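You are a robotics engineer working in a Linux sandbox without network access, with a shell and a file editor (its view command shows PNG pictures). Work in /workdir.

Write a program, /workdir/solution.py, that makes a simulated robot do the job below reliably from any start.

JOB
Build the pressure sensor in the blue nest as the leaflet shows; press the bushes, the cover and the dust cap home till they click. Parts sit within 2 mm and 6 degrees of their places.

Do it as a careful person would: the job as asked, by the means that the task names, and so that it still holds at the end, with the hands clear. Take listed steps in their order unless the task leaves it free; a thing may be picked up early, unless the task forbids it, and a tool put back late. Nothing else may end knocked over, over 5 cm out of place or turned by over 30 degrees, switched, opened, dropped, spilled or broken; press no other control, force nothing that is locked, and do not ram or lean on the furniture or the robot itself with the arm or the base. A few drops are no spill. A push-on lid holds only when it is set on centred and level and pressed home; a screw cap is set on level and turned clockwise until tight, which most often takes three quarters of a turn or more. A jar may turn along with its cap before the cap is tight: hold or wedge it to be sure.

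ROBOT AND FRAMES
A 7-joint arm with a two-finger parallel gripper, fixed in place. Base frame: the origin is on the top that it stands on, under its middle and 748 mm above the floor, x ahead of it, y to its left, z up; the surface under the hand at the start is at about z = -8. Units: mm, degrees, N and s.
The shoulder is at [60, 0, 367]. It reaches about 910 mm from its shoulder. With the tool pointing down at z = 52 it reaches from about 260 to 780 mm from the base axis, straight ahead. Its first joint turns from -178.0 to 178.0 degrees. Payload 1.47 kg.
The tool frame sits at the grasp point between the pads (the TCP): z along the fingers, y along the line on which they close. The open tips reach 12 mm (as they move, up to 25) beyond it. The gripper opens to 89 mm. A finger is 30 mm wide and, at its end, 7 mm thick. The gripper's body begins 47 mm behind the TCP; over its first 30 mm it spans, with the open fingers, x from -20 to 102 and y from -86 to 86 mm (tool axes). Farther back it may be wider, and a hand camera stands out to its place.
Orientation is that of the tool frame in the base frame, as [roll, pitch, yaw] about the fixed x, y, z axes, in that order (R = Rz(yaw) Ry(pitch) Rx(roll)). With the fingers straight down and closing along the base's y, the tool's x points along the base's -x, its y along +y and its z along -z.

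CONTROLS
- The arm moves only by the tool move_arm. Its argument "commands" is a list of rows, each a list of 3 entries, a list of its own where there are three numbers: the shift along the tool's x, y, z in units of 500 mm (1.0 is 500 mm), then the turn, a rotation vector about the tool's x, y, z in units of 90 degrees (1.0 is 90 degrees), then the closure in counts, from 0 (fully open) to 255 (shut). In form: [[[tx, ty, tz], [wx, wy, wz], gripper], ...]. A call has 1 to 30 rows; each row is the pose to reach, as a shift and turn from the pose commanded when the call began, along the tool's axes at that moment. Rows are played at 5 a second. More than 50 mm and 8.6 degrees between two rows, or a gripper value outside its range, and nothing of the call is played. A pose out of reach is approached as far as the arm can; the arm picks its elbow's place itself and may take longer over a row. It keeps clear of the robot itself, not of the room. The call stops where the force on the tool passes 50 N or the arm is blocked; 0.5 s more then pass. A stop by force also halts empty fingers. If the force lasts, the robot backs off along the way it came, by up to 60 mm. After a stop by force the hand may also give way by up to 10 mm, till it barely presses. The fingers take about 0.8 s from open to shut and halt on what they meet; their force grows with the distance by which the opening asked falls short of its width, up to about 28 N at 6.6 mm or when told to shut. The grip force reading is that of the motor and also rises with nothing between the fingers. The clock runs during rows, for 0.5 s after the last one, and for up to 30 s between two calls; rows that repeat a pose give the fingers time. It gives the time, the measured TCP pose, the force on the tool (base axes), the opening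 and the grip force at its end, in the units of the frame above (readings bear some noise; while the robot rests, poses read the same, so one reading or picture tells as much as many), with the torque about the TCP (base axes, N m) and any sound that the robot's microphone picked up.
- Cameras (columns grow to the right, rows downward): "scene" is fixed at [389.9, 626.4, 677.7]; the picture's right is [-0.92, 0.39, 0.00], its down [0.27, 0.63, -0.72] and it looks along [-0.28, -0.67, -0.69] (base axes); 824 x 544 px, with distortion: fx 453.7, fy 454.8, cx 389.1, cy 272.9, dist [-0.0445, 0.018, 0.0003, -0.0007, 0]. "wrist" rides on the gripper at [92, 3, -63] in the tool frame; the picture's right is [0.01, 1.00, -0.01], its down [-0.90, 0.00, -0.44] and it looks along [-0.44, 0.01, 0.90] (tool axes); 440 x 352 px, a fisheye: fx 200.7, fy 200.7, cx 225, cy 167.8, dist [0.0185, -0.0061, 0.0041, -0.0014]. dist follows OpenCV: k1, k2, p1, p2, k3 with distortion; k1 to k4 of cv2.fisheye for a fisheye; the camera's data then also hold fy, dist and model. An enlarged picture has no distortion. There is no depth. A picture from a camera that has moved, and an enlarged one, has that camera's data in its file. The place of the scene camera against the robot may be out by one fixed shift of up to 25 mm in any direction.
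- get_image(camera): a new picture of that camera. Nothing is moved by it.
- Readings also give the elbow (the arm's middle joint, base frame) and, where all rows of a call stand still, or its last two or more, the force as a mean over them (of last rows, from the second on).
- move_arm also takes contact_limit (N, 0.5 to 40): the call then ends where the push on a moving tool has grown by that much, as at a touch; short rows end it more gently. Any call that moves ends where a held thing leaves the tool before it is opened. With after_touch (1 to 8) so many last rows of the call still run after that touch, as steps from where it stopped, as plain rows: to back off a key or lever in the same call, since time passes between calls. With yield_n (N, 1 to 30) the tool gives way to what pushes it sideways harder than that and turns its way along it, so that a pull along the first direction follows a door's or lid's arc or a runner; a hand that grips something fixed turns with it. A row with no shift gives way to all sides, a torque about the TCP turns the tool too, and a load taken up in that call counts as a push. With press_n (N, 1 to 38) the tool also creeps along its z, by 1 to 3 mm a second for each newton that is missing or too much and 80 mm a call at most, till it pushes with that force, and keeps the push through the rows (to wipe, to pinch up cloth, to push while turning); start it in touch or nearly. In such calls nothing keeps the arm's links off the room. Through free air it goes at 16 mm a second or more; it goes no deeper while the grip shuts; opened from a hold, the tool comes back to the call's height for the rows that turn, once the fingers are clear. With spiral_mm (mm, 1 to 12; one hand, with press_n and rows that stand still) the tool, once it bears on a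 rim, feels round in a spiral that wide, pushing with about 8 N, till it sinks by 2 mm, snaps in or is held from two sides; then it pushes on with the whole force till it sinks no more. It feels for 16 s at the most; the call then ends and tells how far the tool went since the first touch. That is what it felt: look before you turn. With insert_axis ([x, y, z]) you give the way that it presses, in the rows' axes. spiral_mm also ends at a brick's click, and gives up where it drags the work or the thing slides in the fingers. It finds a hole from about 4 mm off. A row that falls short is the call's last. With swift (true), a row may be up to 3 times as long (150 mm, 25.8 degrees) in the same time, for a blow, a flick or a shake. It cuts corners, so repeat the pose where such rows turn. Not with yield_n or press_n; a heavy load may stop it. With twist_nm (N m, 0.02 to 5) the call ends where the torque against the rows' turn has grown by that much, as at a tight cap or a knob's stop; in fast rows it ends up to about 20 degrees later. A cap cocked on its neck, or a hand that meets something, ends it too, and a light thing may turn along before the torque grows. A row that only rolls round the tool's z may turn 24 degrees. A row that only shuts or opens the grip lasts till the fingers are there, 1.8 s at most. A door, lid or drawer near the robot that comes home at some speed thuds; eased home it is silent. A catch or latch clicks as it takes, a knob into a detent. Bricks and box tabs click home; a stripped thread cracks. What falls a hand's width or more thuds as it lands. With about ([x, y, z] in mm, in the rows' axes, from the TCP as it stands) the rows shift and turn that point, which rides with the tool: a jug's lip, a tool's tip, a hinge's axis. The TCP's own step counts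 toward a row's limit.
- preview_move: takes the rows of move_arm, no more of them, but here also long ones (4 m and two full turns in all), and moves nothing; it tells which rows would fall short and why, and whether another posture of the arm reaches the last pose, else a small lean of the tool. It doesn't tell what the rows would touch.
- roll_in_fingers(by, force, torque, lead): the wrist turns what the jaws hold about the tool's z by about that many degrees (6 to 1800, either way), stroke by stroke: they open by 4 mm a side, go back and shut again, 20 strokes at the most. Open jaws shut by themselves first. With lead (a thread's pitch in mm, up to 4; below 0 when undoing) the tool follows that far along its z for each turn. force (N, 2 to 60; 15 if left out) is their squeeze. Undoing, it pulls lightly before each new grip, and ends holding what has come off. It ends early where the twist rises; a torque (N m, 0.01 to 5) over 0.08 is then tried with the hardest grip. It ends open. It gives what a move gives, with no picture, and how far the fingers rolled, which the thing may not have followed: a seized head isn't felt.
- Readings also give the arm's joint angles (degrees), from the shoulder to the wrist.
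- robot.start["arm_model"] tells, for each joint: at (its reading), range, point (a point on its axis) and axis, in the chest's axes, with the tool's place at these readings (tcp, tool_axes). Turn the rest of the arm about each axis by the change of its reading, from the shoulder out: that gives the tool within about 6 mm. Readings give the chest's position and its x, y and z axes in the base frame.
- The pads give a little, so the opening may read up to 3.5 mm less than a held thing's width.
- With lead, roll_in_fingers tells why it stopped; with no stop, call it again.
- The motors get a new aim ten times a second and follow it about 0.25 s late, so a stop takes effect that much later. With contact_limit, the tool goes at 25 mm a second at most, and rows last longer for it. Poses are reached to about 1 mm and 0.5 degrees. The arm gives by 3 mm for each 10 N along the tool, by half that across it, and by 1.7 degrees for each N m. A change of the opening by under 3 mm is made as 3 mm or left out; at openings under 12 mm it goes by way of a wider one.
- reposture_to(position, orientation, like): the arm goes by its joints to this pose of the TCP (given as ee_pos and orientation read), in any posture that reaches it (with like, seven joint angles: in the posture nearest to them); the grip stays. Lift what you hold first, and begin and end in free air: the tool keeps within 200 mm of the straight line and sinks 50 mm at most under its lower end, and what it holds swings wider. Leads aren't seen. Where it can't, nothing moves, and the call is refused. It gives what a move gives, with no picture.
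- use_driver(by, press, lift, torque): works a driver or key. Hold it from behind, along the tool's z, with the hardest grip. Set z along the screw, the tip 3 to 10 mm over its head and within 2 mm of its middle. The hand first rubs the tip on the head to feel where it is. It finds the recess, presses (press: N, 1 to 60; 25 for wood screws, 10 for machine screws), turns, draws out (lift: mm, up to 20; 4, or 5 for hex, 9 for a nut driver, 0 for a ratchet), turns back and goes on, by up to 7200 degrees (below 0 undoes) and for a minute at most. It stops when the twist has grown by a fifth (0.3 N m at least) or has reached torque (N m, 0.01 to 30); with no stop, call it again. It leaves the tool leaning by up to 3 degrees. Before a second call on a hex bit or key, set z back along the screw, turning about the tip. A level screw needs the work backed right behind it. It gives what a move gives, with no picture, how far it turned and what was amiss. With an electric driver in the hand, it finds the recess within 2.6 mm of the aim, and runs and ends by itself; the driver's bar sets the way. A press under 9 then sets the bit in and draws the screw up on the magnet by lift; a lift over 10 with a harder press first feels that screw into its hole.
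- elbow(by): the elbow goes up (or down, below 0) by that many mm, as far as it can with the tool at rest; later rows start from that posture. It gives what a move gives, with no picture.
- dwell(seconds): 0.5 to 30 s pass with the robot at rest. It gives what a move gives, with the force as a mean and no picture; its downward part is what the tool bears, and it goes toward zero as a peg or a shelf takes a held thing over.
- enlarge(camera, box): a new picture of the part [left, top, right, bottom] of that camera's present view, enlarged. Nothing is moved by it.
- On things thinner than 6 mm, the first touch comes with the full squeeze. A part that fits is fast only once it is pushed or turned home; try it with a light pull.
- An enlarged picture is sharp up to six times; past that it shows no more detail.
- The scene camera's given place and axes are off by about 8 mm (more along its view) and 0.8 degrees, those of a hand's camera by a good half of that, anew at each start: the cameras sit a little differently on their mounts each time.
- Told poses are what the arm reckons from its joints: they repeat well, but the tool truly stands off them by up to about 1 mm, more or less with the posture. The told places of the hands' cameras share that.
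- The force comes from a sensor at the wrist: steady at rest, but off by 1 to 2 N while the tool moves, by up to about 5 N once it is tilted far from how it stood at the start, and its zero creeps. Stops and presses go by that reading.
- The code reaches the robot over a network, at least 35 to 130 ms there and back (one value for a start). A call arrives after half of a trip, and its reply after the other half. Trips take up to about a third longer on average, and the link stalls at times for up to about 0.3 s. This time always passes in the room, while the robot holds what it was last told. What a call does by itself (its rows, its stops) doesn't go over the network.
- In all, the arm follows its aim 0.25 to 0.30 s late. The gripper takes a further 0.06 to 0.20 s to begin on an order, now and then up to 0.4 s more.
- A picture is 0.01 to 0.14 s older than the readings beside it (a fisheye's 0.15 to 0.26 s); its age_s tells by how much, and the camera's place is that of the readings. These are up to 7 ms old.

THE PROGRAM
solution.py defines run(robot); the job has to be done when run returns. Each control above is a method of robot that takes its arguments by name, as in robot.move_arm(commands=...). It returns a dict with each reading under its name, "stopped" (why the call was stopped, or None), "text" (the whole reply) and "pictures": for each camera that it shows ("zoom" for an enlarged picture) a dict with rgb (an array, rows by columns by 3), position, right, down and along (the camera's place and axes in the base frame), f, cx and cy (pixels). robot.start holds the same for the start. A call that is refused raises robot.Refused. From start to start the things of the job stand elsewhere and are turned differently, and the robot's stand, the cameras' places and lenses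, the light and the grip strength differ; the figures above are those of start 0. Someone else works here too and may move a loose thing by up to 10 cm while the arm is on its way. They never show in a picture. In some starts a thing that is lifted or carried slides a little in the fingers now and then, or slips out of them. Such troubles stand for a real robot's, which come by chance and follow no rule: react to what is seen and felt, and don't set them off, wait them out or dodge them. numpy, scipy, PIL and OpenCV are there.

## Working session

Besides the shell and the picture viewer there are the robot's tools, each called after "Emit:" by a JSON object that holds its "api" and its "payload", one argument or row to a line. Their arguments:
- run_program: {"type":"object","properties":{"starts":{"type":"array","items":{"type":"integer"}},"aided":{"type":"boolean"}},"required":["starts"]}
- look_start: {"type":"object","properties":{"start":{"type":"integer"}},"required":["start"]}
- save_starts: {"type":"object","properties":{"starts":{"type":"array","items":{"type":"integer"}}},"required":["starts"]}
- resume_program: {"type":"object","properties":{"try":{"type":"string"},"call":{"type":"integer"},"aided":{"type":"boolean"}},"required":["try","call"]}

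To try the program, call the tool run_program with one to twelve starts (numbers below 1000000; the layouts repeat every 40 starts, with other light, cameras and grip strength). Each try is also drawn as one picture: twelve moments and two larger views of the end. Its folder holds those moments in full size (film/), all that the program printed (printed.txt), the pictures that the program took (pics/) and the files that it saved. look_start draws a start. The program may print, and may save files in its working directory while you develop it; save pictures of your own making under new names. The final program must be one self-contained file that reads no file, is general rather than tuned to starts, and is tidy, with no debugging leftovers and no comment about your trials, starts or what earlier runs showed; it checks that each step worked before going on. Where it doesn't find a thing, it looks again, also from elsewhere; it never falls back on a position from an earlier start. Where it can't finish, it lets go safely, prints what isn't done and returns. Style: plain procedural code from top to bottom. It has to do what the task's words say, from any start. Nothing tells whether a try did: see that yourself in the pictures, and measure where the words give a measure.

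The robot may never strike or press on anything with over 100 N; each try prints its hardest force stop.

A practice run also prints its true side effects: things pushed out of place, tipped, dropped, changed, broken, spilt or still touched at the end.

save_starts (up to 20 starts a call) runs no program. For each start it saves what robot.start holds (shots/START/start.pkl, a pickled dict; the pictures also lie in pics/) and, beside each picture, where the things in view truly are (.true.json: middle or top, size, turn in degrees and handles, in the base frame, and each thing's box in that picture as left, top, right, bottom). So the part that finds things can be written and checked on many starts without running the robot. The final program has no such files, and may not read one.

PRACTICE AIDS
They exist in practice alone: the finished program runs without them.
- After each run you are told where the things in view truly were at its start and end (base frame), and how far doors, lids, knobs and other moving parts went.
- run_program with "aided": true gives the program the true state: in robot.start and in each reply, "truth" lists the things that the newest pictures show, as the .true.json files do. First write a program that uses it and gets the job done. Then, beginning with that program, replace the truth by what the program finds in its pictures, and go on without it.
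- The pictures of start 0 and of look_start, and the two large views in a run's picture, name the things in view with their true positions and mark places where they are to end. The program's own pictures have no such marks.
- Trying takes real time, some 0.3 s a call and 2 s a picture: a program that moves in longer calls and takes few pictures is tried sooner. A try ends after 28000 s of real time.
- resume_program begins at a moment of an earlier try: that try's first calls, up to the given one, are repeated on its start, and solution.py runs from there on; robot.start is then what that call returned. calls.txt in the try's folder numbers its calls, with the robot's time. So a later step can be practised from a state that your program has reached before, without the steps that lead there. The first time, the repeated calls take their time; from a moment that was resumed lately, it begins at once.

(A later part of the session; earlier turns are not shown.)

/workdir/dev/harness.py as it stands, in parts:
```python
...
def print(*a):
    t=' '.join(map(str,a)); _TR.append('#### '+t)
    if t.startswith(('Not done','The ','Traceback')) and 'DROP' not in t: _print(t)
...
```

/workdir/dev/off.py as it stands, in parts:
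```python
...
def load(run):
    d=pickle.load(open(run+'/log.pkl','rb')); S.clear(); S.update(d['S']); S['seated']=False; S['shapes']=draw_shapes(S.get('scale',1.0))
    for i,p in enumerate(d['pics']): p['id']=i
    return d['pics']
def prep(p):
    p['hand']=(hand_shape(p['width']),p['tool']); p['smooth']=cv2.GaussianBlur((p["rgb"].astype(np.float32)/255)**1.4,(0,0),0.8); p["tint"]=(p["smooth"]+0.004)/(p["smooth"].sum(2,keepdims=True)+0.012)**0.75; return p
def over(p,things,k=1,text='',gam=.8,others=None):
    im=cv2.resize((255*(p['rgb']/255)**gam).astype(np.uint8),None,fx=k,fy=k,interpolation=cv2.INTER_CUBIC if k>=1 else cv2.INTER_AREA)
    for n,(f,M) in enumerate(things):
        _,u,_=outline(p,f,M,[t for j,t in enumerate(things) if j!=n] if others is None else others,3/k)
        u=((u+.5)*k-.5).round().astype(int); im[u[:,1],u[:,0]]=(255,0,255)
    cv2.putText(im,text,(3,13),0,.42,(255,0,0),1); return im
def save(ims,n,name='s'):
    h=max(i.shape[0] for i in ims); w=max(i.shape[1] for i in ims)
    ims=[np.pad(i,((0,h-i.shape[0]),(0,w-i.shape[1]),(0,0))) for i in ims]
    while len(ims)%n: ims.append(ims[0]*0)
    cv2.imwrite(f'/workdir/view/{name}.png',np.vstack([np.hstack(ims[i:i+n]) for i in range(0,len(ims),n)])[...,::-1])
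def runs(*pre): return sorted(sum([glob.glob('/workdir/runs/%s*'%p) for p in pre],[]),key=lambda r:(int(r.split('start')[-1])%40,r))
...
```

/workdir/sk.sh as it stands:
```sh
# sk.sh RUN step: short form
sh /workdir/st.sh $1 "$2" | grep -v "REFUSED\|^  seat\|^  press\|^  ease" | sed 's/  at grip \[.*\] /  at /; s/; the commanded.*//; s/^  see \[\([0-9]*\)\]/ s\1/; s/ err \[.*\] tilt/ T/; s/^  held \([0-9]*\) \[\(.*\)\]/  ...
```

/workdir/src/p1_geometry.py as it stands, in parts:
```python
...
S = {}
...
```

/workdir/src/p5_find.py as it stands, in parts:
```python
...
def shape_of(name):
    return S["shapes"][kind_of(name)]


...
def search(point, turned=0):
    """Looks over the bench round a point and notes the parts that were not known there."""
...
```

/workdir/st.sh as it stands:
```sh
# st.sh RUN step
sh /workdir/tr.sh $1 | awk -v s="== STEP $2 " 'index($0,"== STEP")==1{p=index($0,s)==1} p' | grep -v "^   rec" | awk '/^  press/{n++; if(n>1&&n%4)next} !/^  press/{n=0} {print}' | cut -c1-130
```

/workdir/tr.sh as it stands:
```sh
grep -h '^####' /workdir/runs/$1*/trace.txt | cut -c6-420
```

Emit:
{"api": "run_program", "payload": {
  "starts": [205,208,210,211,212,213,214,215,216,217],
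  "aided": true
}}

```text
start 205: the program ran to its end; ended at 1674 s after 794 calls; force stops 0; side effects: none; picture: runs/053_start205/film.png
truly, at the start (base frame, mm): open housing middle [357.0, 8.0, 7.0], turned -169.0 degrees; contact block middle [446.0, -483.0, 3.0], turned 62.0 degrees; circuit board middle [319.0, -388.0, 2.0], turned -36.0 degrees; gel ring middle [502.0, -400.0, 13.0], turned -62.0 degrees; cover gasket middle [597.0, -432.0, 11.0], turned 129.0 degrees; stem seal middle [526.0, -443.0, 11.0], turned -81.0 degrees; stem cover middle [251.0, 87.0, 17.0], turned 127.0 degrees; flanged bush middle [769.0, -275.0, 3.0], turned -114.0 degrees; flanged bush middle [275.0, -283.0, 3.0], turned -158.0 degrees; dust cap middle [551.0, -384.0, 10.0], turned 144.0 degrees; leaflet middle [578.0, 113.0, 127.0], turned -47.0 degrees; kitting board middle [538.0, -378.0, 3.0], turned -62.0 degrees
truly, at the end (base frame, mm): open housing middle [353.0, -163.0, 19.0], turned -50.0 degrees; contact block middle [348.0, -167.0, 28.0], turned -51.0 degrees; circuit board middle [367.0, -151.0, 33.0], turned -50.0 degrees; gel ring middle [367.0, -151.0, 31.0], turned 23.0 degrees; cover gasket middle [363.0, -155.0, 25.0], turned 130.0 degrees; stem seal middle [527.0, -443.0, 11.0], turned -80.0 degrees; stem cover middle [325.0, -111.0, 37.0], turned 134.0 degrees; flanged bush middle [388.0, -185.0, 16.0], turned -179.0 degrees; dust cap middle [552.0, -384.0, 10.0], turned 145.0 degrees; leaflet middle [578.0, 113.0, 127.0], turned -47.0 degrees; kitting board middle [539.0, -378.0, 3.0], turned -61.0 degrees
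Not done STEP cover call 784
Not done: the cover could not be fitted. Still to be fitted: cover, seal, cap.
real 3310 cpu 736

start 208: the program ran to its end; ended at 1930 s after 925 calls; force stops 0; side effects: none; picture: runs/053_start208/film.png
truly, at the start (base frame, mm): open housing middle [392.0, -20.0, 7.0], turned -57.0 degrees; contact block middle [809.0, -248.0, 3.0], turned -37.0 degrees; circuit board middle [547.0, -21.0, 1.0], turned 126.0 degrees; gel ring middle [593.0, -356.0, 14.0], turned -64.0 degrees; cover gasket middle [697.0, -394.0, 11.0], turned -68.0 degrees; stem cover middle [249.0, 116.0, 18.0], turned -134.0 degrees; flanged bush middle [403.0, -260.0, 2.0], turned -83.0 degrees; flanged bush middle [659.0, -161.0, 2.0], turned -25.0 degrees; dust cap middle [333.0, -328.0, 2.0], turned 28.0 degrees; kitting board middle [632.0, -335.0, 3.0], turned -64.0 degrees
truly, at the end (base frame, mm): open housing middle [465.0, -147.0, 19.0], turned -48.0 degrees; cover gasket middle [476.0, -138.0, 25.0], turned -48.0 degrees; stem seal middle [475.0, -138.0, 54.0], turned -27.0 degrees; stem cover middle [476.0, -138.0, 52.0], turned 132.0 degrees; flanged bush middle [447.0, -106.0, 16.0], turned -103.0 degrees; flanged bush middle [504.0, -170.0, 16.0], turned -15.0 degrees; dust cap middle [476.0, -138.0, 72.0], turned 56.0 degrees; kitting board middle [632.0, -335.0, 3.0], turned -64.0 degrees; leaflet middle [759.0, 99.0, 126.0], turned -48.0 degrees
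The sensor is built.
real 3717 cpu 813

start 210: the program ran to its end; ended at 2038 s after 1041 calls; force stops 0; side effects: none; picture: runs/053_start210/film.png
truly, at the start (base frame, mm): open housing middle [250.0, 152.0, 9.0], turned 47.0 degrees; contact block middle [406.0, -223.0, 6.0], turned -27.0 degrees; circuit board middle [469.0, 120.0, 4.0], turned -141.0 degrees; gel ring middle [593.0, -147.0, 16.0], turned -59.0 degrees; cover gasket middle [704.0, -175.0, 14.0], turned -43.0 degrees; stem seal middle [620.0, -191.0, 14.0], turned -75.0 degrees; stem cover middle [286.0, 340.0, 20.0], turned 115.0 degrees; flanged bush middle [375.0, 144.0, 5.0], turned -82.0 degrees; flanged bush middle [461.0, -250.0, 5.0], turned -86.0 degrees; dust cap middle [535.0, -75.0, 13.0], turned -35.0 degrees; leaflet middle [671.0, 239.0, 129.0], turned -42.0 degrees; kitting board middle [629.0, -122.0, 5.0], turned -59.0 degrees
truly, at the end (base frame, mm): open housing middle [395.0, -14.0, 22.0], turned -47.0 degrees; cover gasket middle [404.0, -5.0, 27.0], turned -47.0 degrees; stem seal middle [405.0, -5.0, 55.0], turned -60.0 degrees; stem cover middle [405.0, -5.0, 53.0], turned 134.0 degrees; flanged bush middle [376.0, 26.0, 19.0], turned -112.0 degrees; flanged bush middle [433.0, -35.0, 19.0], turned 96.0 degrees; dust cap middle [405.0, -5.0, 72.0], turned 0.0 degrees; kitting board middle [630.0, -122.0, 5.0], turned -58.0 degrees; leaflet middle [671.0, 239.0, 129.0], turned -42.0 degrees
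Not done STEP bush 1 call 376
The sensor is built.
real 3734 cpu 760

start 211: the program ran to its end; ended at 1483 s after 892 calls; force stops 0; side effects: none; picture: runs/053_start211/film.png
truly, at the start (base frame, mm): open housing middle [659.0, 149.0, 10.0], turned 147.0 degrees; contact block middle [322.0, 136.0, 7.0], turned -119.0 degrees; circuit board middle [326.0, 48.0, 5.0], turned -22.0 degrees; gel ring middle [316.0, -69.0, 17.0], turned -147.0 degrees; cover gasket middle [291.0, -178.0, 15.0], turned 32.0 degrees; stem seal middle [272.0, -98.0, 15.0], turned -157.0 degrees; stem cover middle [715.0, 418.0, 21.0], turned -134.0 degrees; flanged bush middle [399.0, -76.0, 15.0], turned 164.0 degrees; flanged bush middle [576.0, 26.0, 6.0], turned -83.0 degrees; dust cap middle [477.0, -9.0, 6.0], turned -117.0 degrees
truly, at the end (base frame, mm): open housing middle [460.0, 152.0, 23.0], turned -136.0 degrees; cover gasket middle [470.0, 142.0, 29.0], turned 43.0 degrees; stem seal middle [469.0, 141.0, 57.0], turned -115.0 degrees; stem cover middle [469.0, 142.0, 55.0], turned 44.0 degrees; flanged bush middle [439.0, 113.0, 20.0], turned -138.0 degrees; flanged bush middle [500.0, 171.0, 20.0], turned -22.0 degrees; dust cap middle [469.0, 142.0, 74.0], turned -4.0 degrees; kitting board middle [342.0, -105.0, 7.0], turned -147.0 degrees; leaflet middle [794.0, 0.0, 130.0], turned -145.0 degrees
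The sensor is built.
real 2878 cpu 447

start 212: the program ran to its end; ended at 1179 s after 626 calls; force stops 0; side effects: none; picture: runs/053_start212/film.png
truly, at the start (base frame, mm): open housing middle [237.0, 386.0, 5.0], turned -156.0 degrees; contact block middle [406.0, 31.0, 2.0], turned 53.0 degrees; circuit board middle [477.0, 416.0, 0.0], turned -22.0 degrees; gel ring middle [597.0, 260.0, 11.0], turned -2.0 degrees; cover gasket middle [673.0, 330.0, 10.0], turned -18.0 degrees; stem seal middle [646.0, 258.0, 10.0], turned -164.0 degrees; stem cover middle [0.0, 388.0, 15.0], turned -168.0 degrees; flanged bush middle [172.0, 177.0, 1.0], turned 90.0 degrees; flanged bush middle [331.0, 104.0, 1.0], turned -169.0 degrees; dust cap middle [769.0, 315.0, 1.0], turned 88.0 degrees; leaflet middle [320.0, 583.0, 125.0], turned 7.0 degrees
truly, at the end (base frame, mm): open housing middle [302.0, 266.0, 17.0], turned 2.0 degrees; cover gasket middle [301.0, 278.0, 22.0], turned -178.0 degrees; stem seal middle [352.0, 252.0, 7.0], turned -155.0 degrees; stem cover middle [301.0, 279.0, 47.0], turned -178.0 degrees; flanged bush middle [262.0, 277.0, 14.0], turned 92.0 degrees; flanged bush middle [341.0, 280.0, 14.0], turned 86.0 degrees; dust cap middle [301.0, 279.0, 65.0], turned 102.0 degrees; leaflet middle [320.0, 583.0, 125.0], turned 7.0 degrees; kitting board middle [597.0, 301.0, 2.0], turned -2.0 degrees
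Not done STEP seal call 568
The sensor is built.
real 2499 cpu 435

start 213: the program ran to its end; ended at 1417 s after 509 calls; force stops 0; side effects: none; picture: runs/053_start213/film.png
truly, at the start (base frame, mm): open housing middle [186.0, 314.0, 6.0], turned -15.0 degrees; contact block middle [737.0, 344.0, 3.0], turned -75.0 degrees; circuit board middle [509.0, 62.0, 1.0], turned -74.0 degrees; gel ring middle [569.0, 160.0, 12.0], turned 1.0 degrees; cover gasket middle [638.0, 231.0, 11.0], turned 25.0 degrees; stem seal middle [616.0, 161.0, 11.0], turned 9.0 degrees; stem cover middle [54.0, 308.0, 16.0], turned 73.0 degrees; flanged bush middle [676.0, 172.0, 10.0], turned 70.0 degrees; flanged bush middle [600.0, 342.0, 2.0], turned 108.0 degrees; dust cap middle [712.0, 164.0, 2.0], turned 34.0 degrees; leaflet middle [435.0, 579.0, 127.0], turned -7.0 degrees
truly, at the end (base frame, mm): open housing middle [218.0, 300.0, 6.0], turned -34.0 degrees; contact block middle [356.0, 246.0, 11.0], turned -6.0 degrees; circuit board middle [509.0, 62.0, 1.0], turned -74.0 degrees; gel ring middle [569.0, 160.0, 12.0], turned 1.0 degrees; cover gasket middle [638.0, 231.0, 11.0], turned 25.0 degrees; stem seal middle [616.0, 161.0, 11.0], turned 9.0 degrees; stem cover middle [54.0, 308.0, 16.0], turned 73.0 degrees; flanged bush middle [256.0, 289.0, 4.0], turned -152.0 degrees; flanged bush middle [193.0, 331.0, 4.0], turned 35.0 degrees; dust cap middle [712.0, 164.0, 2.0], turned 34.0 degrees; kitting board middle [566.0, 199.0, 3.0], turned 1.0 degrees; leaflet middle [435.0, 579.0, 127.0], turned -7.0 degrees
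Not done STEP block call 504
Not done: the block could not be fitted. Still to be fitted: block, board, ring, gasket, cover, seal, cap.
real 3234 cpu 899

start 214: the program ran to its end; ended at 583 s after 327 calls; force stops 0; side effects: none; picture: runs/053_start214/film.png
truly, at the start (base frame, mm): open housing middle [197.0, 222.0, 11.0], turned 118.0 degrees; contact block middle [535.0, 138.0, 8.0], turned 33.0 degrees; circuit board middle [590.0, 415.0, 6.0], turned -178.0 degrees; gel ring middle [638.0, 241.0, 17.0], turned 9.0 degrees; cover gasket middle [696.0, 320.0, 16.0], turned 8.0 degrees; stem seal middle [685.0, 248.0, 16.0], turned 175.0 degrees; stem cover middle [86.0, 423.0, 21.0], turned -158.0 degrees; flanged bush middle [408.0, 127.0, 7.0], turned -144.0 degrees; flanged bush middle [794.0, 239.0, 7.0], turned -104.0 degrees; dust cap middle [689.0, 383.0, 7.0], turned 110.0 degrees; kitting board middle [630.0, 280.0, 8.0], turned 9.0 degrees; leaflet middle [325.0, 576.0, 132.0], turned -4.0 degrees
truly, at the end (base frame, mm): open housing middle [371.0, 239.0, 23.0], turned -1.0 degrees; contact block middle [461.0, 205.0, 4.0], turned -1.0 degrees; circuit board middle [590.0, 415.0, 6.0], turned -178.0 degrees; gel ring middle [638.0, 241.0, 17.0], turned 9.0 degrees; cover gasket middle [696.0, 320.0, 16.0], turned 8.0 degrees; stem seal middle [685.0, 248.0, 16.0], turned 175.0 degrees; stem cover middle [86.0, 423.0, 21.0], turned -158.0 degrees; flanged bush middle [333.0, 252.0, 20.0], turned -53.0 degrees; flanged bush middle [409.0, 251.0, 20.0], turned -96.0 degrees; dust cap middle [689.0, 383.0, 7.0], turned 110.0 degrees; kitting board middle [630.0, 280.0, 8.0], turned 9.0 degrees
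Not done STEP block call 325
Not done: the block could not be fitted. Still to be fitted: block, board, ring, gasket, cover, seal, cap.
real 1310 cpu 233

start 215: the program ran to its end; ended at 1019 s after 411 calls; force stops 0; side effects: none; picture: runs/053_start215/film.png
truly, at the start (base frame, mm): open housing middle [330.0, -149.0, 3.0], turned -84.0 degrees; contact block middle [127.0, -256.0, 0.0], turned -109.0 degrees; circuit board middle [433.0, -294.0, -2.0], turned 94.0 degrees; gel ring middle [218.0, -622.0, 9.0], turned -61.0 degrees; cover gasket middle [314.0, -651.0, 7.0], turned 125.0 degrees; stem cover middle [217.0, 43.0, 13.0], turned 8.0 degrees; flanged bush middle [163.0, -285.0, -1.0], turned 93.0 degrees; flanged bush middle [158.0, -412.0, -1.0], turned 152.0 degrees; dust cap middle [197.0, -515.0, 6.0], turned 160.0 degrees; kitting board middle [252.0, -602.0, 0.0], turned -61.0 degrees
truly, at the end (base frame, mm): open housing middle [264.0, -303.0, 14.0], turned -85.0 degrees; contact block middle [146.0, -213.0, -4.0], turned 137.0 degrees; circuit board middle [433.0, -294.0, -2.0], turned 94.0 degrees; gel ring middle [218.0, -622.0, 9.0], turned -61.0 degrees; cover gasket middle [314.0, -651.0, 7.0], turned 125.0 degrees; stem seal middle [241.0, -663.0, 7.0], turned 116.0 degrees; stem cover middle [217.0, 43.0, 13.0], turned 8.0 degrees; flanged bush middle [273.0, -264.0, 12.0], turned 24.0 degrees; flanged bush middle [280.0, -339.0, 12.0], turned 147.0 degrees; dust cap middle [197.0, -515.0, 6.0], turned 160.0 degrees; leaflet middle [601.0, -293.0, 124.0], turned -95.0 degrees; kitting board middle [252.0, -602.0, 0.0], turned -61.0 degrees
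Not done STEP block call 407
Not done: the block could not be fitted. Still to be fitted: block, board, ring, gasket, cover, seal, cap.
real 2512 cpu 575

start 216: the program ran to its end; ended at 3133 s after 1643 calls; force stops 1, the hardest at 50 N; side effects: none; picture: runs/053_start216/film.png
truly, at the start (base frame, mm): open housing middle [314.0, 78.0, 5.0], turned 75.0 degrees; contact block middle [395.0, 339.0, 2.0], turned 175.0 degrees; circuit board middle [599.0, 112.0, 8.0], turned -78.0 degrees; gel ring middle [617.0, 70.0, 12.0], turned -13.0 degrees; cover gasket middle [712.0, 123.0, 10.0], turned 162.0 degrees; stem seal middle [667.0, 58.0, 10.0], turned 163.0 degrees; stem cover middle [245.0, 351.0, 16.0], turned 17.0 degrees; flanged bush middle [588.0, 266.0, 1.0], turned -19.0 degrees; flanged bush middle [400.0, 384.0, 1.0], turned 83.0 degrees; dust cap middle [728.0, 263.0, 1.0], turned 3.0 degrees; leaflet middle [316.0, 549.0, 125.0], turned -1.0 degrees
truly, at the end (base frame, mm): open housing middle [375.0, 369.0, 5.0], turned 139.0 degrees; cover gasket middle [366.0, 359.0, 11.0], turned -41.0 degrees; stem seal middle [365.0, 332.0, 35.0], turned 168.0 degrees; stem cover middle [366.0, 359.0, 37.0], turned 139.0 degrees; flanged bush middle [397.0, 332.0, 2.0], turned -105.0 degrees; dust cap middle [345.0, 248.0, 15.0], turned 40.0 degrees; kitting board middle [626.0, 113.0, 2.0], turned -13.0 degrees
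Not done STEP seal call 1219
Not done STEP cap call 1634
Not done: the cap could not be fitted. Still to be fitted: cap.
real 5191 cpu 1450

start 217: the program ran to its end; ended at 1395 s after 610 calls; force stops 0; side effects: none; picture: runs/053_start217/film.png
truly, at the start (base frame, mm): open housing middle [300.0, 301.0, 4.0], turned -143.0 degrees; contact block middle [836.0, 118.0, 0.0], turned 32.0 degrees; circuit board middle [618.0, 320.0, -2.0], turned 33.0 degrees; gel ring middle [634.0, 73.0, 10.0], turned -8.0 degrees; cover gasket middle [720.0, 129.0, 8.0], turned 171.0 degrees; stem seal middle [682.0, 67.0, 8.0], turned -174.0 degrees; stem cover middle [151.0, 255.0, 14.0], turned -128.0 degrees; flanged bush middle [744.0, 227.0, 0.0], turned -18.0 degrees; flanged bush middle [463.0, 331.0, 0.0], turned 71.0 degrees; dust cap middle [572.0, 252.0, -1.0], turned 39.0 degrees; kitting board middle [637.0, 114.0, 0.0], turned -8.0 degrees
truly, at the end (base frame, mm): open housing middle [439.0, 215.0, 15.0], turned -6.0 degrees; contact block middle [455.0, 65.0, 0.0], turned 124.0 degrees; circuit board middle [618.0, 320.0, -2.0], turned 33.0 degrees; gel ring middle [634.0, 73.0, 10.0], turned -8.0 degrees; cover gasket middle [720.0, 129.0, 8.0], turned 171.0 degrees; stem seal middle [682.0, 67.0, 8.0], turned -174.0 degrees; stem cover middle [151.0, 255.0, 14.0], turned -128.0 degrees; flanged bush middle [479.0, 224.0, 12.0], turned -30.0 degrees; flanged bush middle [402.0, 231.0, 12.0], turned -78.0 degrees; dust cap middle [572.0, 252.0, -1.0], turned 39.0 degrees; kitting board middle [637.0, 114.0, 0.0], turned -8.0 degrees
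Not done STEP block call 597
Not done: the block could not be fitted. Still to be fitted: block, board, ring, gasket, cover, seal, cap.
real 2896 cpu 640
```

```bash
cd /workdir && cat > dev/ds.py <<'EOF'
import glob,re,sys
for r in sorted(glob.glob('/workdir/runs/%s*'%sys.argv[1])):
    T=open(r+'/trace.txt').read(); o=[]
    for s in re.split(r'#### == STEP ',T)[1:]:
        n=s.split(' call')[0]; d=re.search(r'DROP .* (\d+) call',s); lost=s.count('#### LOST'); bad='Not done STEP' in s
        if d or lost or bad or s.count('misfit')>4: o.append('%s%s:%d%s%s'%(n,'@'+d.group(1) if d else '',s.count('misfit'),'+L'*(lost-bool(d)),' FAIL'*bad))
    print(r[-3:],' | '.join(o))
EOF
python3 dev/ds.py 053; sh sk.sh 053_start205 cover | cut -c1-420 | head -8; sh sk.sh 053_start213 housing | cut -c1-420;  sh sk.sh 053_start213 "bush 1" | cut -c1-420 | head -3
```

```text
205 housing@41:3 | bush 1@68:4 | block@47:4 | gasket:8 | cover@4:11 FAIL
208 housing@84:3 | bush 1@77:6 | block:4+L | ring@2:4 | cover@79:5 | seal@4:4
210 housing:3+L | bush 1@45:11+L FAIL | bush 2@23:6+L | board@27:4 | ring@21:3 | cover@40:4 | cap@75:5
211 bush 2@77:6 | board@4:3 | gasket@53:6 | cover@65:5 | cap@64:7
212 bush 1@64:4 | board@73:3 | seal@10:11 FAIL
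213 bush 1@36:5 | block:11 FAIL
214 bush 2@83:5 | block@55:11 FAIL
215 bush 2@76:5 | block@7:11 FAIL
216 housing@75:3 | bush 1@66:5 | bush 2@79:6 | block@27:4 | board@60:3 | ring@41:3 | cover@56:4 | seal@88:11+L FAIL | cap@85:2 FAIL
217 housing@42:3 | bush 1@44:5 | bush 2@67:5 | block@14:11+L+L+L FAIL
== STEP cover call 637; s149 0.85 lean 0.0 T 0
M [265.3 -31.5 2.7] t 1270.5; s150 0.87 lean 0.0 T 0; at -0.06 slant 10; grip 14.8 14.4;The DROP cover 4 call 654;LOST cover 0.0 [ 363. -154. 59.]; s151 0.4 lean 0.0 T 25; s152 0.58 lean 9.0 T 25
M [ 9.2 11.6 9. ] t 1318.7; s153 0.48 lean 9.0 T 25; s155 0.49 lean 9.0 T 25; s156 0.56 lean 7.1 T 25
M [ 9.9 11.5 7.2] t 1355.7; s157 0.47 lean 7.1 T 25; s159 0.44 lean 7.1 T 25; s160 0.51 lean 8.2 T 25
M [10.2 11.6 8.3] t 1392.2; s161 0.47 lean 8.2 T 25; s163 0.48 lean 8.2 T 25; s164 0.52 lean 19.7 T 25
M [11.6 16.4 19.7] t 1428.5; s165 0.45 lean 19.7 T 25; s167 0.44 lean 19.7 T 25; s168 0.53 lean 20.7 T 25
M [ 9.5 12.7 20.8] t 1465.8; s169 0.3 lean 20.7 T 25; s171 0.46 lean 20.7 T 25; s172 0.53 lean 21.0 T 25
M [10.1 15.3 21.1] t 1503.8; s173 0.45 lean 21.0 T 25; s175 0.45 lean 21.0 T 25; s176 0.54 lean 21.1 T 25
== STEP housing call 52; s23 0.83 lean 0.0 T 0
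M [183.4 -11.4 9.2] t 82.4; s24 0.82 lean 0.0 T 0; at 0.23 slant 0; grip 39.8 31.4; s26 0.77 lean 0.1 T 0; s27 0.8 lean 0.0 T 0
M [192.4 -11.5 8.9] t 112.1; s28 0.81 lean 0.0 T 0; at 0.45 slant 0; grip 39.8 39.6; h29 [ 0.18 -0.84 0.1 -0.13 0.5 0.36] 0.83; h30 [-0.12 -0.17 -0.08 0.07 -0.06 0.05] 0.84; down (0, 0) [ 0.44 0.26 -0.14] [ 0. -0.2 -0.1] [0.2, -0.1, 1.3]; s32 0.8 lean 0.2 T 0
M [ 0.3 -0.1 0.3] t 147.3;
== STEP bush 1 call 98; s34 0.96 lean 0.0 T 0
M [291.2 -4.7 0. ] t 152.3; s35 0.98 lean 0.0 T 0; at 0.33 slant 0; grip 15.1 14.9;The DROP bush 1 36 call 115;LOST bush 1 0.0 [394. 247. 47.]; s36 0.25 lean 0.1 T 81; s37 0.26 lean 0.1 T 81; s39 0.78 lean 81.4 T 81; s40 0.93 lean 82.0 T 81
M [110.3 -6.7 82. ] t 223.9; s41 0.9 lean 81.8 T 81; at -0.19 slant 52; grip 15.1 13.9; h42 [ 0.34 -0.75 0.45 -0.64 -0.19 1.09] 0.85; s44 0.86 lean 0.0 T 0; s45 0.93 lean 0.0 T 0
```

```bash
cd /workdir && sh sk.sh 053_start213 block | cut -c1-620 | head -4; sh sk.sh 053_start214 block | cut -c1-420 | head -5; sh sk.sh 053_start215 block | cut -c1-420 | head -8
```

```text
== STEP block call 255; s63 0.95 lean 0.0 T 0
M [398.4 -23.3 69.1] t 424.6; s64 0.98 lean 0.0 T 0; at 0.08 slant 20; grip 22.7 22.8; h65 [ 0.24 -0.99 -0.05 0. 0.28 0.25] 0.85; h66 [-0.16 -0.08 0.17 0.06 0. 0.02] 0.87; down (0, 0) [ 2.23 0.25 -6.31] [0.1 0.2 0.2] [0.1, 1.1, -0.6]; ! 278 [353.7, 233.4, 55.8] stopped in row 3: it sank and bears again, or is held from two sides; spiral [-1.13 -0.24 -0.93] [-0.3 1.3 -0.2] [1.5, 0.5, 0.3]; s68 0.2 lean 0.0 T 90; s69 0.51 lean 0.0 T 90; s73 0.89 lean 89.6 T 90; s74 0.92 lean 90.1 T 90
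M [134. -18.7 95.5] t 544.9; s75 0.94 lean 89.9 T 90; at 1.96 slant 10; grip 22.7 22.8; h76 [-0.5 -0.94 -0.18 0.26 -0.32 0.74] 0.79; s80 0.94 lean 0.1 T 0; s81 0.95 lean 0.0 T 0
M [142.1 -23.5 76.5] t 631.2; s82 0.98 lean 0.0 T 0; at 0.36 slant 0; grip 9.5 9.6; h83 [-0.22 -0.84 -0.19 0.01 0.1 0.49] 0.76; h84 [ 0.16 0.09 -0.13 -0.04 0.02 0.02] 0.75; down (0, 0) [-0.3 0.53 -2.25] [0.2 0.1 0.3] [0.7, 1.3, -1.0]; s86 0.18 lean 0.0 T 90; s87 0.2 lean 0.0 T 90; s133 0.71 lean 87.3 T 90; s134 0.57 lean 83.8 T 90
== STEP block call 235; s59 0.98 lean 0.0 T 0
M [190.5 -23.5 33.2] t 385.9; s60 0.94 lean 0.0 T 0; at -0.5 slant 0; grip 9.5 9.6;The DROP block 55 call 252;LOST block 0.0 [382. 230. 58.]; s61 0.37 lean 0.1 T 90; s62 0.52 lean 0.1 T 90; s64 0.77 lean 90.0 T 90; s65 0.92 lean 90.1 T 90
M [ 97.7 -18.2 90.1] t 464.7; s67 0.88 lean 90.1 T 90
M [ 97.8 -18.4 90.1] t 476.0; s69 0.88 lean 90.1 T 90
M [ 97.8 -18.6 90.1] t 487.9; s71 0.91 lean 90.1 T 90
== STEP block call 251; s61 0.97 lean 0.0 T 0
M [141. -23.3 24.4] t 427.7; s62 0.92 lean 0.0 T 0; at 0.31 slant 0; grip 9.4 9.4;The DROP block 7 call 268;LOST block 0.0 [ 258. -303. 49.]; s63 0.46 lean 0.3 T 90; s64 0.48 lean 0.3 T 90; s71 1.0 lean 174.5 T 90; s72 0.63 lean 166.5 T 90
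M [ 57.1 0.8 167.6] t 643.0; s74 0.96 lean 0.1 T 0; s75 0.58 lean 162.3 T 90
M [ 69.5 34.9 162.6] t 675.4; s76 0.7 lean 162.3 T 90; s78 0.96 lean 0.1 T 0; s79 0.58 lean 159.4 T 90
M [ 69.5 33.8 159.6] t 712.6; s80 0.54 lean 159.4 T 90; s82 0.94 lean 0.1 T 0; s83 0.57 lean 159.5 T 90
M [ 69.7 34.1 159.8] t 744.1; s84 0.42 lean 159.5 T 90; s86 0.95 lean 0.1 T 0; s87 0.56 lean 159.2 T 90
M [ 69.5 34.1 159.7] t 779.0; s88 0.62 lean 159.2 T 90; s90 0.95 lean 0.1 T 0; s91 0.57 lean 159.5 T 90
M [ 69.7 34.1 159.7] t 822.0; s92 0.64 lean 157.2 T 90; at -0.03 slant 47; grip 22.5 0.0; s94 0.96 lean 0.1 T 0; s95 0.56 lean 158.8 T 90
```

```bash
cd /workdir && sh sk.sh 053_start213 "bush 2" | cut -c1-420; sh tr.sh 053_start213 | grep "seat 6[27]\|seat 85"; cat > dev/fin.py <<'EOF'
# fin.py RUN:id ... : pictures from several runs with truth in nest frame
exec(open('/workdir/dev/off.py').read())
ims=[]
for a in sys.argv[1:]:
    r,ids=a.split(':'); P=load(runs(r)[0])
    for i in ids.split(','):
        p=prep(P[int(i)]); S['mount']=p['mount']
        ims.append(over(p,[(shape_of(p['fit'][0]),p['fit'][1])] if 'fit' in p else [],.8,'%s:%s %s'%(r[-3:],i,p['tag'])))
save(ims,min(5,len(ims)))
EOF
python3 dev/fin.py 053_start213:62,67,68,70,85 053_start214:64,65 053_start215:63,71,72
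```

```text
== STEP bush 2 call 204; s54 0.95 lean 0.0 T 0
M [294.2 -12.2 0. ] t 350.2; s55 0.94 lean 0.0 T 0; at 0.3 slant 0; grip 15.1 14.9; h56 [ 0.13 -0.61 -0.69 -0.68 0.48 -0.06] 0.81; h57 [ 0.17 -0.22 0.07 0.1 0.2 -0.06] 0.84; down (0, 0) [-0.15 0.07 -5.85] [ 0. -0. 0.2] [1.9, 0.4, -0.6]; s59 0.98 lean 0.3 T 0
M [0.4 1.7 0.3] t 388.8; ! 248 [318.7, 255.2, 47.1] None snap; s61 0.99 lean 0.0 T 0
M [0.1 0.1 0. ] t 418.7;
  seat 62 [-1.09 -0.25  0.25] 0.04 0.81
  seat 67 [-0.68 -1.32 -0.  ] -0.12 0.78
  seat 85 [-0.82 -2.4   0.34] -1.06 0.08
```

View /workdir/view/s.png

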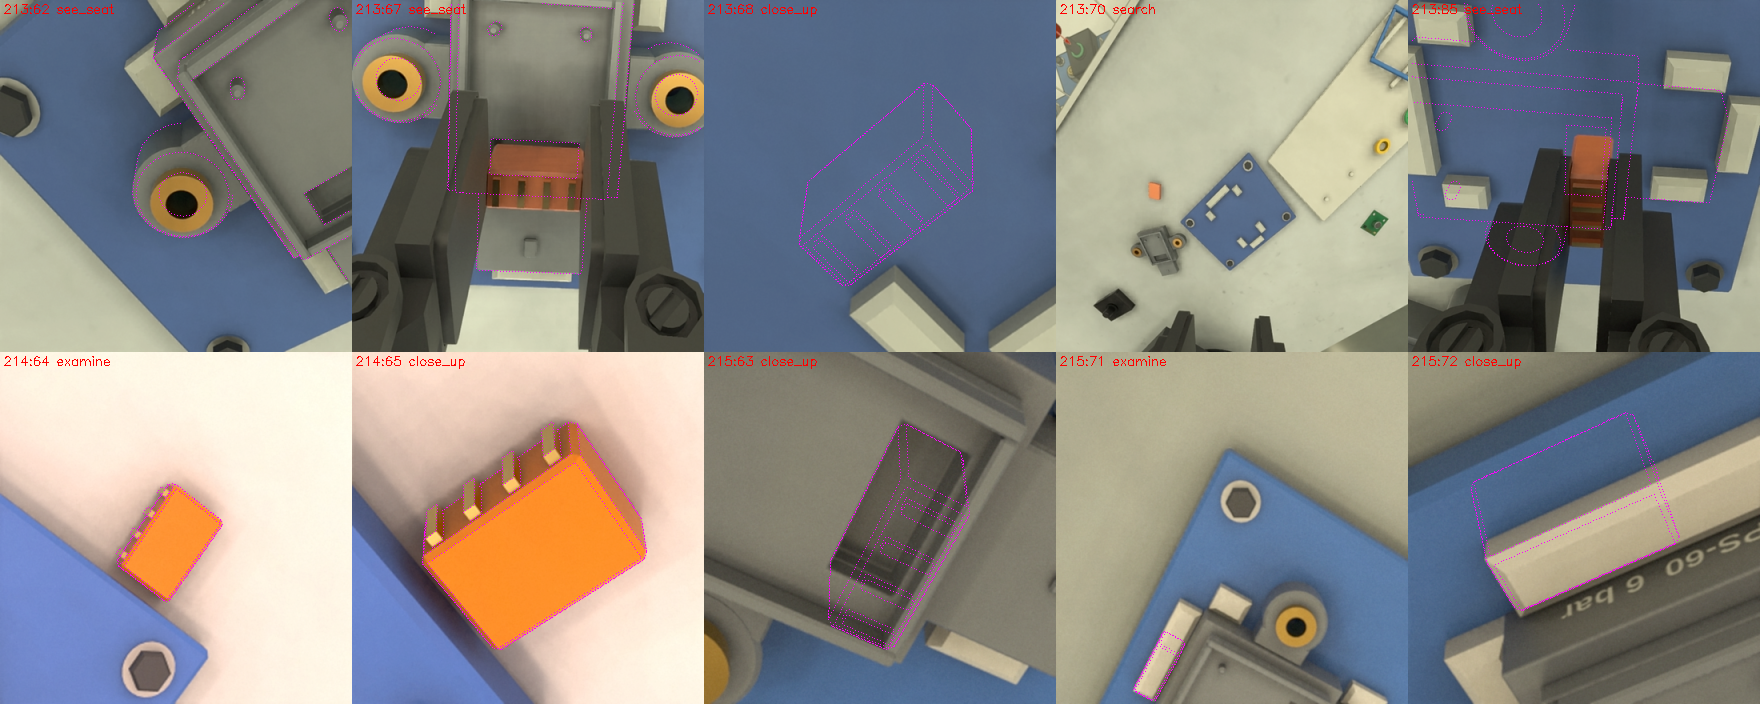

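```bash
cd /workdir && grep "^27[6-9] \|^28[0-4] " runs/053_start213/trace.txt | cut -c1-110; sh sk.sh 053_start210 "bush 1" | cut -c1-420; sh sk.sh 053_start212 seal | cut -c1-320 | head -4; sh sk.sh 053_start216 seal | cut -c1-520 | head -7
```

```text
276 457.6 mov [354.4, 235.1, 64.0] [179.9, -19.9, 83.8] F[0.4, 1.0, -0.5] w22.8 g27.5 j[34, 20, 8, 145, 90, 11
277 459.1 mov [354.3, 234.7, 62.0] [179.9, -19.9, 83.8] F[0.1, 1.1, -0.6] w22.8 g27.9 j[34, 20, 8, 145, 91, 11
278 467.9 mov [353.7, 233.4, 55.8] [179.4, -21.0, 84.2] F[1.5, 0.5, 0.3] w22.8 g28.4 j[33, 22, 8, 144, 98, 11,
279 469.1 mov [353.8, 233.6, 55.5] [179.3, -21.0, 84.2] F[0.9, 1.6, -1.4] w30.7 g0.0 j[33, 22, 8, 144, 98, 11,
280 470.5 mov [353.6, 233.3, 65.6] [179.4, -21.0, 84.2] F[0.2, 1.1, -1.6] w30.7 g0.0 j[33, 20, 8, 146, 94, 11,
281 472.0 mov [353.2, 233.7, 107.4] [179.4, -21.0, 84.2] F[0.6, 1.3, -1.3] w30.7 g0.0 j[34, 10, 7, 151, 75, 13
282 475.1 rep [341.8, 228.9, 135.4] [180.0, 14.9, 38.3] F[-0.1, 1.1, -0.9] w29.7 g0.0 j[38, 11, 0, 137, 0, 46,
283 475.9 mov [341.5, 228.9, 135.1] [-179.9, 15.0, 38.4] F[0.0, 1.0, -0.8] w29.7 g0.0 j[38, 11, 1, 137, 0, 46,
== STEP bush 1 call 140; s49 0.91 lean 0.0 T 0
M [217.7 -13.3 0. ] t 375.7; s50 0.87 lean 0.0 T 0; at -0.43 slant 0; grip 16.7 15.8;The DROP bush 1 45 call 157;LOST bush 1 0.0 [435. -35. 52.]; s51 0.37 lean 0.2 T 81; s52 0.27 lean 0.2 T 81; s54 0.91 lean 0.0 T 0; s55 0.78 lean 82.3 T 81; s56 0.83 lean 81.5 T 81
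M [67.9 -7.1 81.5] t 447.4; s57 0.92 lean 81.8 T 81; at 4.27 slant 53; s59 0.86 lean 0.1 T 0; s60 0.83 lean 81.9 T 81
M [68.1 -7.2 81.9] t 478.3; s61 0.91 lean 81.8 T 81; at 4.6 slant 53; s63 0.9 lean 0.1 T 0; s64 0.84 lean 81.7 T 81
M [68.1 -7.1 81.7] t 508.0; s65 0.92 lean 81.9 T 81; at 3.87 slant 53; s67 0.88 lean 0.1 T 0; s68 0.85 lean 81.7 T 81
M [68.2 -7.1 81.7] t 537.7; s69 0.91 lean 81.9 T 81; at 4.46 slant 53; s71 0.89 lean 0.1 T 0; s72 0.82 lean 81.8 T 81
M [67.9 -7.2 81.8] t 567.1; s73 0.8 lean 82.1 T 81; at 0.31 slant 22; grip 12.4 11.5; ! 249 [491.1, -70.1, 38.6] stopped in row 4: the held thing left the tool; ! 250 [491.2, -70.2, 38.5] stopped in row 4: the held thing left the tool;LOST bush 1 0.0 [493. -70. 12.]; s74 0.94 lean 81.8 T 81
M [74.1 -7. 81.8] t 604.5; s75 0.9 lean 81.8 T 81; at 0.65 slant 27; grip 16.7 16.6; h76 [-0.23 0.27 0.42 0.26 -0.05 0.72] 0.86; s78 0.96 lean 0.0 T 0; s79 0.96 lean 0.3 T 0; s80 0.84 lean 81.4 T 81; s81 0.96 lean 0.1 T 0; s82 0.85 lean 81.5 T 81
M [118.5 -6.4 81.6] t 680.0; s83 0.91 lean 81.9 T 81; at 2.99 slant 22; s85 0.94 lean 0.0 T 0; s86 1.0 lean 0.3 T 0; s87 0.83 lean 81.4 T 81; s88 0.94 lean 0.1 T 0; s89 0.85 lean 81.5 T 81
M [118.7 -6.5 81.5] t 731.7; s90 0.92 lean 81.9 T 81; at 2.43 slant 22; grip 16.7 15.1; h91 [ 0.66 0.7 -0.15 0.01 2.95 0.15] 0.85; s93 0.94 lean 0.0 T 0; s94 0.98 lean 0.3 T 0; s95 0.89 lean 0.1 T 0; s96 0.96 lean 0.1 T 0; s97 0.9 lean 0.0 T 0
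M [116.7 -13.3 0. ] t 812.2; s98 0.86 lean 0.0 T 0; at 0.38 slant 0; grip 16.7 16.6; h99 [ 0.35 0.83 -0.43 0.06 0.47 -0.31] 0.78; h100 [ 0.11 0.06 0.21 0. 0.15 -0.13] 0.85; down (0, 0) [-0.15 0.56 -5.91] [-0.1 0.2 -0. ] [0.4, -0.2, -0.4]; s102 0.96 lean 0.2 T 0
M [0.3 1.7 0.4] t 851.9; ! 373 [434.4, -34.8, 51.8] None snap;Not done STEP bush 1 call 376;
== STEP seal call 478; s106 0.99 lean 0.0 T 0
M [344.6 -39.2 0. ] t 774.2; s107 1.0 lean 0.0 T 0; at 0.21 slant 0; grip 23.6 22.8;The DROP seal 10 call 495;LOST seal 0.0 [303. 279. 98.]; s108 0.25 lean 0.0 T 180; s109 0.25 lean 0.0 T 180; s111 1.0 lean 0.0 T 180; s112 1.0 lean 0.7 T 180
M [ 57. -42.4 0.7] t 837.2; s114 1.0 lean 0.7 T 180
M [ 56.6 -42.5 0.7] t 858.7; s116 1.0 lean 0.7 T 180
== STEP seal call 783; s181 1.0 lean 0.0 T 0
M [362.1 -41. 0. ] t 1678.4; s182 1.0 lean 0.0 T 0; at 0.27 slant 0; grip 24.7 23.7; ! 799 [388.1, 213.0, 124.5] None thud;The DROP seal 88 call 800;LOST seal 0.0 [388. 213. 100.]; s183 0.29 lean 0.1 T 0; s184 0.18 lean 0.1 T 0; s186 1.0 lean 0.0 T 0; s187 1.0 lean 0.0 T 0
M [165.3 -56.3 0. ] t 1735.3; s188 0.95 lean 0.0 T 0; at 2.11 slant 10; ! 825 [478.9, 136.2, 20.1] stopped in row 1: the force on the tool passed its limit at 50 N (the readings are from after the st; grip 24.7 15.2; h189 [ 4.54 0.84 -4.6 0.27 3.8 1.27] 0.92; h190 [ 0.53 -0.01 0.22 0.26 3.55 0.91] 0.93; down (0, 0) [ -7.17 0.06 -25.52] [0.4 2.2 0.7] [0.6, 0.5, -0.1]; h192 [-3.05 0.9 5.24 -0.18 14.51 0.07] 0.5; h194 [ 0.02 -1.03 -0.05 -0.3 -0.62 -0.1 ] 0.46; s196 1.0 lean 0.0 T 0; s197 1.0 lean 0.0 T 0
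M [107.8 -56.5 0. ] t 1805.6; s198 1.0 lean 0.0 T 0; at 1.88 slant 0; grip 24.7 14.7; h199 [ 4.49 0.81 -4.99 0.15 4.43 1.72] 0.91; h200 [-0.19 0.33 1.42 0. 8.42 -0.01] 0.86; down (0, 0) [ -6.31 -0.22 -25.21] [0.2 6. 0.1] [0.7, 0.9, 0.4]; h202 [-6.23 0.05 5.54 -0.04 23.32 -0.04] 0.37; down (0, 0) [ -5.89 0.68 -23.96] [ 0.2 0.1 -0. ] [0.5, 0.6, 0.3]; s204 0.6 lean 0.0 T 180; s205 0.47 lean 0.0 T 180; s207 0.94 lean 0.0 T 180; s208 0.96 lean 0.2 T 180
M [26.3 -4.5 0.2] t 1880.8; s209 0.95 lean 0.4 T 180; at 1.7 slant 10; grip 24.7 14.1; h210 [ 3.35 0.71 -4.26 0. 3.54 -0.66] 0.87; h211 [ 0.1 0.28 -0.08 -0.02 0.02 -0.93] 0.85; down (0, 0) [ 3.72 -0.33 -27.6 ] [-0.2 0. -0.8] [0.5, 1.0, 0.2]; h213 [-0.54 0.13 0.14 -0.03 2.72 -1.45] 0.91; down (0, 0) [ 1.58 -0.33 -26.73] [ 0.2 0.3 -0.3] [0.8, 0.6, 0.0]; h215 [-0.39 0.13 -0. 0. 1.93 -0.61] 0.9; down (1, 0) [ 0.63 -0.92 -25.39] [-0.2 0.1 0.1] [0.1, 0.9, 0.5]; s217 0.6 lean 0.0 T 96; s218 0.28 lean 0.0 T 96; s256 0.96 l
M [ 7.1 14.7 84.8] t 2101.8; s259 0.98 lean 84.1 T 96; at -0.09 slant 24; grip 24.7 15.2; ! 1091 [363.0, 352.7, 73.5] the held thing left the tool;LOST seal 15.2 [364. 346. 51.]; s260 0.22 lean 40.1 T 0; s261 0.6 lean 40.1 T 0; s263 0.79 lean 16.4 T 0; s264 0.5 lean 19.1 T 0
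M [ 72.3 -38.7 19.1] t 2166.4; s265 0.17 lean 19.1 T 0; s267 0.22 lean 19.1 T 0; s268 0.65 lean 31.2 T 0
```

```bash
cd /workdir && sh sk.sh 053_start217 block | cut -c1-420; sh sk.sh 053_start205 gasket | cut -c1-220
```

```text
== STEP block call 365; s88 0.93 lean 0.0 T 0
M [407.8 -23.8 38.1] t 780.4; s89 0.97 lean 0.0 T 0; at -0.49 slant 20; grip 9.7 9.7; ! 380 [738.6, 19.6, 77.0] the held thing left the tool;LOST block 0.0 [747. 20. 44.]; s90 0.23 lean 0.1 T 90; s91 0.2 lean 0.1 T 90; s93 1.0 lean 0.0 T 0; s94 0.98 lean 0.2 T 0; s95 0.87 lean 91.3 T 90; s96 0.92 lean 90.0 T 90
M [348.3 -19.1 93.8] t 864.1; s97 0.96 lean 90.3 T 90; at 0.55 slant 10; grip 23.2 23.1; h98 [ 0.46 -0.37 1.68 0.06 0.21 0.43] 0.86; ! 416 [614.0, -31.7, 45.6] stopped in row 3: the held thing left the tool;LOST block 0.0 [626. -15. 25.]; s99 0.15 lean 9.3 T 90; s100 0.77 lean 89.0 T 90
M [295.4 -18.8 91. ] t 934.4; s101 0.92 lean 90.2 T 90; s103 1.0 lean 0.0 T 0; s104 0.71 lean 94.5 T 90; s105 0.99 lean 0.0 T 0; s106 0.9 lean 90.2 T 90
M [300.8 -19. 92.2] t 992.5; s107 0.93 lean 90.0 T 90; at 2.33 slant 20; grip 23.2 23.1; ! 450 [653.2, 16.9, 67.1] stopped in row 4: the held thing left the tool;LOST block 0.0 [644. -3. 43.]; s108 0.92 lean 90.6 T 90
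M [309.2 -18.4 91.3] t 1025.5; s109 0.92 lean 89.6 T 90; at -0.35 slant 60; grip 23.2 23.1; h110 [-0.02 -0.62 -0.15 -0.09 0.14 0.26] 0.74; s112 1.0 lean 0.0 T 0; s113 0.96 lean 0.2 T 0; s114 1.0 lean 0.0 T 0; s115 0.97 lean 0.0 T 0
M [292.7 -24. 1.2] t 1113.7; s116 0.92 lean 0.0 T 0; at -0.68 slant 0; grip 9.7 9.7;The DROP block 14 call 504;LOST block 0.0 [439. 210. 52.]; s117 0.41 lean 0.1 T 90; s118 0.47 lean 0.1 T 90; s120 0.8 lean 89.7 T 90; s121 0.89 lean 90.3 T 90
M [156.6 -19.2 92.4] t 1190.9; s122 0.92 lean 89.7 T 90; at 15.63 slant 60; s124 0.85 lean 90.2 T 90; s125 0.64 lean 89.9 T 90
M [141. -19.3 92.1] t 1230.3; s126 0.93 lean 90.4 T 90; s128 0.9 lean 89.6 T 90; s129 0.96 lean 89.9 T 90
M [157. -18.8 92.1] t 1263.3; s130 0.92 lean 89.6 T 90; at 15.29 slant 60; s132 0.78 lean 90.3 T 90; s133 0.64 lean 91.0 T 90
M [140.9 -17.8 93.5] t 1299.3; s134 1.0 lean 89.9 T 90; s136 0.8 lean 90.4 T 90; s137 0.97 lean 90.1 T 90
M [157.1 -19.1 92.3] t 1326.5; s138 0.96 lean 90.1 T 90; at 2.42 slant 20; grip 23.2 23.1; h139 [-0.97 -0.26 1.33 -0.42 0.63 0.24] 0.9; s141 0.94 lean 0.1 T 0;Not done STEP block call 597;Not done: the block could not be fitted. Still to be fitted: block, board, ring, gasket, cover, seal, cap.;
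== STEP gasket call 468; s122 0.98 lean 0.0 T 0
M [363.5 -12.7 0.2] t 1005.7; s123 0.99 lean 0.0 T 0; at 0.57 slant 0; grip 3.6 3.6; h124 [-0.3 0.32 -0.06 0. 0.02 -0.05] 0.91; h125 [ 0.18 -0.35 -0.09 -0.11 0.17 -0.02] 0.91; down (0, 0) [-0.49 0.08 -9.84] [-0.1 0.2 0. 
M [0.4 7.3 2.8] t 1042.7; ! 517 [360.7, -153.7, 50.6] stopped in row 5: the held thing left the tool; s130 0.89 lean 6.3 T 6
M [0.6 3.2 6.3] t 1081.0; s133 0.92 lean 7.1 T 7
M [0.7 3.6 7.1] t 1120.0; square 49.8 65.9 0.1 [0.7, 0.2, 1.1]; square 49.8 61.9 0.1 [0.5, 0.2, 1.3]; square 49.8 58.0 0.0 [0.7, 0.2, 1.2]; square 49.8 54.0 0.0 [0.6, 0.1, 1.1]; square 49.8 50.0 0.1 [0.7, -0.2, 1.3]; squ
M [0.5 3.5 7.1] t 1167.1; s140 0.88 lean 7.1 T 7
M [0.5 3.6 7.1] t 1183.3; square 49.8 65.9 0.0 [0.7, -0.1, 1.4]; square 49.8 61.9 0.1 [0.4, -0.2, 1.3]; square 49.8 58.0 0.1 [0.7, -0.1, 1.2]; square 49.8 54.0 0.1 [0.8, -0.1, 1.1]; square 49.8 50.0 0.1 [0.8, 0.1, 1.2]; 
M [0.4 3.2 7.2] t 1227.8; ! 630 [362.2, -155.4, 51.5] stopped in row 6: the held thing left the tool; s147 0.9 lean 0.0 T 1
M [0.6 0.3 0.2] t 1264.3;
```

```bash
cd /workdir && grep "^79[0-8] \|^82[2-9] \|^83[0-1] " runs/053_start216/trace.txt | cut -c1-100; sh sk.sh 053_start208 seal | cut -c1-400; python3 dev/fin.py 053_start216:189,190,192,199,210,256 053_start212:112 053_start217:121,125 051_start166:117
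```

```text
791 1687.9 mov [666.9, 59.6, 83.2] [-179.9, -0.1, 0.4] F[0.3, 0.8, -0.3] w36.0 g0.0 j[6, 46, -1, 92,
792 1691.1 mov [666.8, 59.3, 36.3] [-179.9, -0.1, 0.4] F[0.7, 1.1, -0.5] w36.0 g0.1 j[6, 52, -1, 91,
793 1692.9 mov [666.8, 59.2, 31.3] [-179.9, -0.1, 0.4] F[0.4, 1.0, 0.0] w36.0 g0.1 j[6, 52, -1, 90, 
794 1694.2 mov [666.8, 59.2, 31.2] [-179.9, -0.1, 0.4] F[0.3, 1.0, 0.1] w23.7 g24.9 j[6, 52, -1, 90,
795 1695.0 mov [666.8, 59.2, 31.2] [-179.9, -0.1, 0.4] F[0.4, 0.9, 0.1] w23.7 g24.9 j[6, 52, -1, 90,
796 1696.4 mov [666.9, 59.1, 42.2] [-179.9, -0.1, 0.4] F[0.5, 1.1, -0.2] w23.7 g24.7 j[6, 51, -1, 91
797 1698.0 mov [666.9, 59.1, 83.2] [-179.9, -0.1, 0.4] F[0.2, 0.9, -0.6] w23.7 g24.4 j[6, 46, -1, 92
798 1699.7 rep [457.2, 165.8, 124.0] [-179.8, 0.0, 38.7] F[0.7, 1.3, -0.2] w23.7 g25.0 j[22, 15, 1, 
822 1748.5 mov [479.7, 134.6, 22.1] [-179.9, 10.1, -14.7] F[0.5, 0.9, 0.1] w36.0 g0.1 j[15, 36, 2, 1
823 1750.3 mov [478.9, 135.3, 18.8] [-179.9, 10.1, -14.7] F[0.7, 0.5, 0.3] w36.0 g0.1 j[15, 36, 2, 1
824 1751.2 mov [478.9, 135.5, 19.7] [-179.9, 10.1, -14.6] F[0.7, 0.4, 0.0] w36.0 g0.1 j[15, 36, 2, 1
825 1752.2 mov [478.9, 136.2, 20.1] [-180.0, 10.0, -14.6] F[-0.2, 0.4, -0.5] w23.2 g0.7 j[15, 36, 1,
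826 1753.1 mov [479.4, 135.3, 20.2] [-179.9, 9.9, -14.7] F[1.2, 1.1, 1.3] w15.2 g2.3 j[15, 36, 1, 12
827 1754.5 mov [478.9, 135.4, 31.0] [-180.0, 10.0, -14.7] F[0.5, 0.7, -0.2] w15.2 g2.6 j[15, 34, 1, 
828 1756.1 mov [485.6, 132.5, 68.9] [-180.0, 10.0, -14.7] F[0.4, 0.6, 0.0] w15.2 g2.2 j[15, 29, 1, 1
829 1757.4 mov [485.6, 132.4, 68.8] [-180.0, 10.0, -14.7] F[0.4, 0.6, -0.1] w15.2 g2.4 j[15, 29, 1, 
830 1758.8 rep [350.9, 237.7, 128.8] [-179.9, 9.8, 38.8] F[0.6, 1.4, 0.1] w15.2 g2.5 j[39, 11, 0, 14
831 1760.2 mov [351.4, 237.4, 128.3] [-179.7, 9.9, 38.6] F[0.4, 0.7, -0.2] w15.2 g2.1 j[38, 11, 0, 1
== STEP seal call 733; s173 1.0 lean 0.0 T 0
M [299.9 -42.7 0. ] t 1646.2; s174 1.0 lean 0.0 T 0; at 0.26 slant 0; grip 25.7 25.2;The DROP seal 4 call 750;LOST seal 0.0 [ 476. -138. 104.]; s175 0.31 lean 0.2 ; s176 0.2 lean 0.2 ; s178 1.0 lean 0.0 T 0; s179 1.0 lean 0.0 T 0
M [221.3 -58.7 0. ] t 1705.1; s180 1.0 lean 0.0 T 0; at 1.15 slant 0; grip 25.7 16.1; h181 [ 0.02 -0.36 -0.42 -0. -0.14 0.03] 1.0; h182 [ 0.29 -0.15 -0.29 -0.01 0.05 0.09] 0.98; down (0, 0) [ -0.15 -0.04 -25.53] [0.1 0. 0.1] [-0.2, 0.2, 0.4]; s184 0.99 lean 6.0 T 6
M [ 1. 22.8 6. ] t 1749.0; s187 0.99 lean 0.0 T 0
M [ 0.9 -0.3 0.1] t 1829.1;
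```

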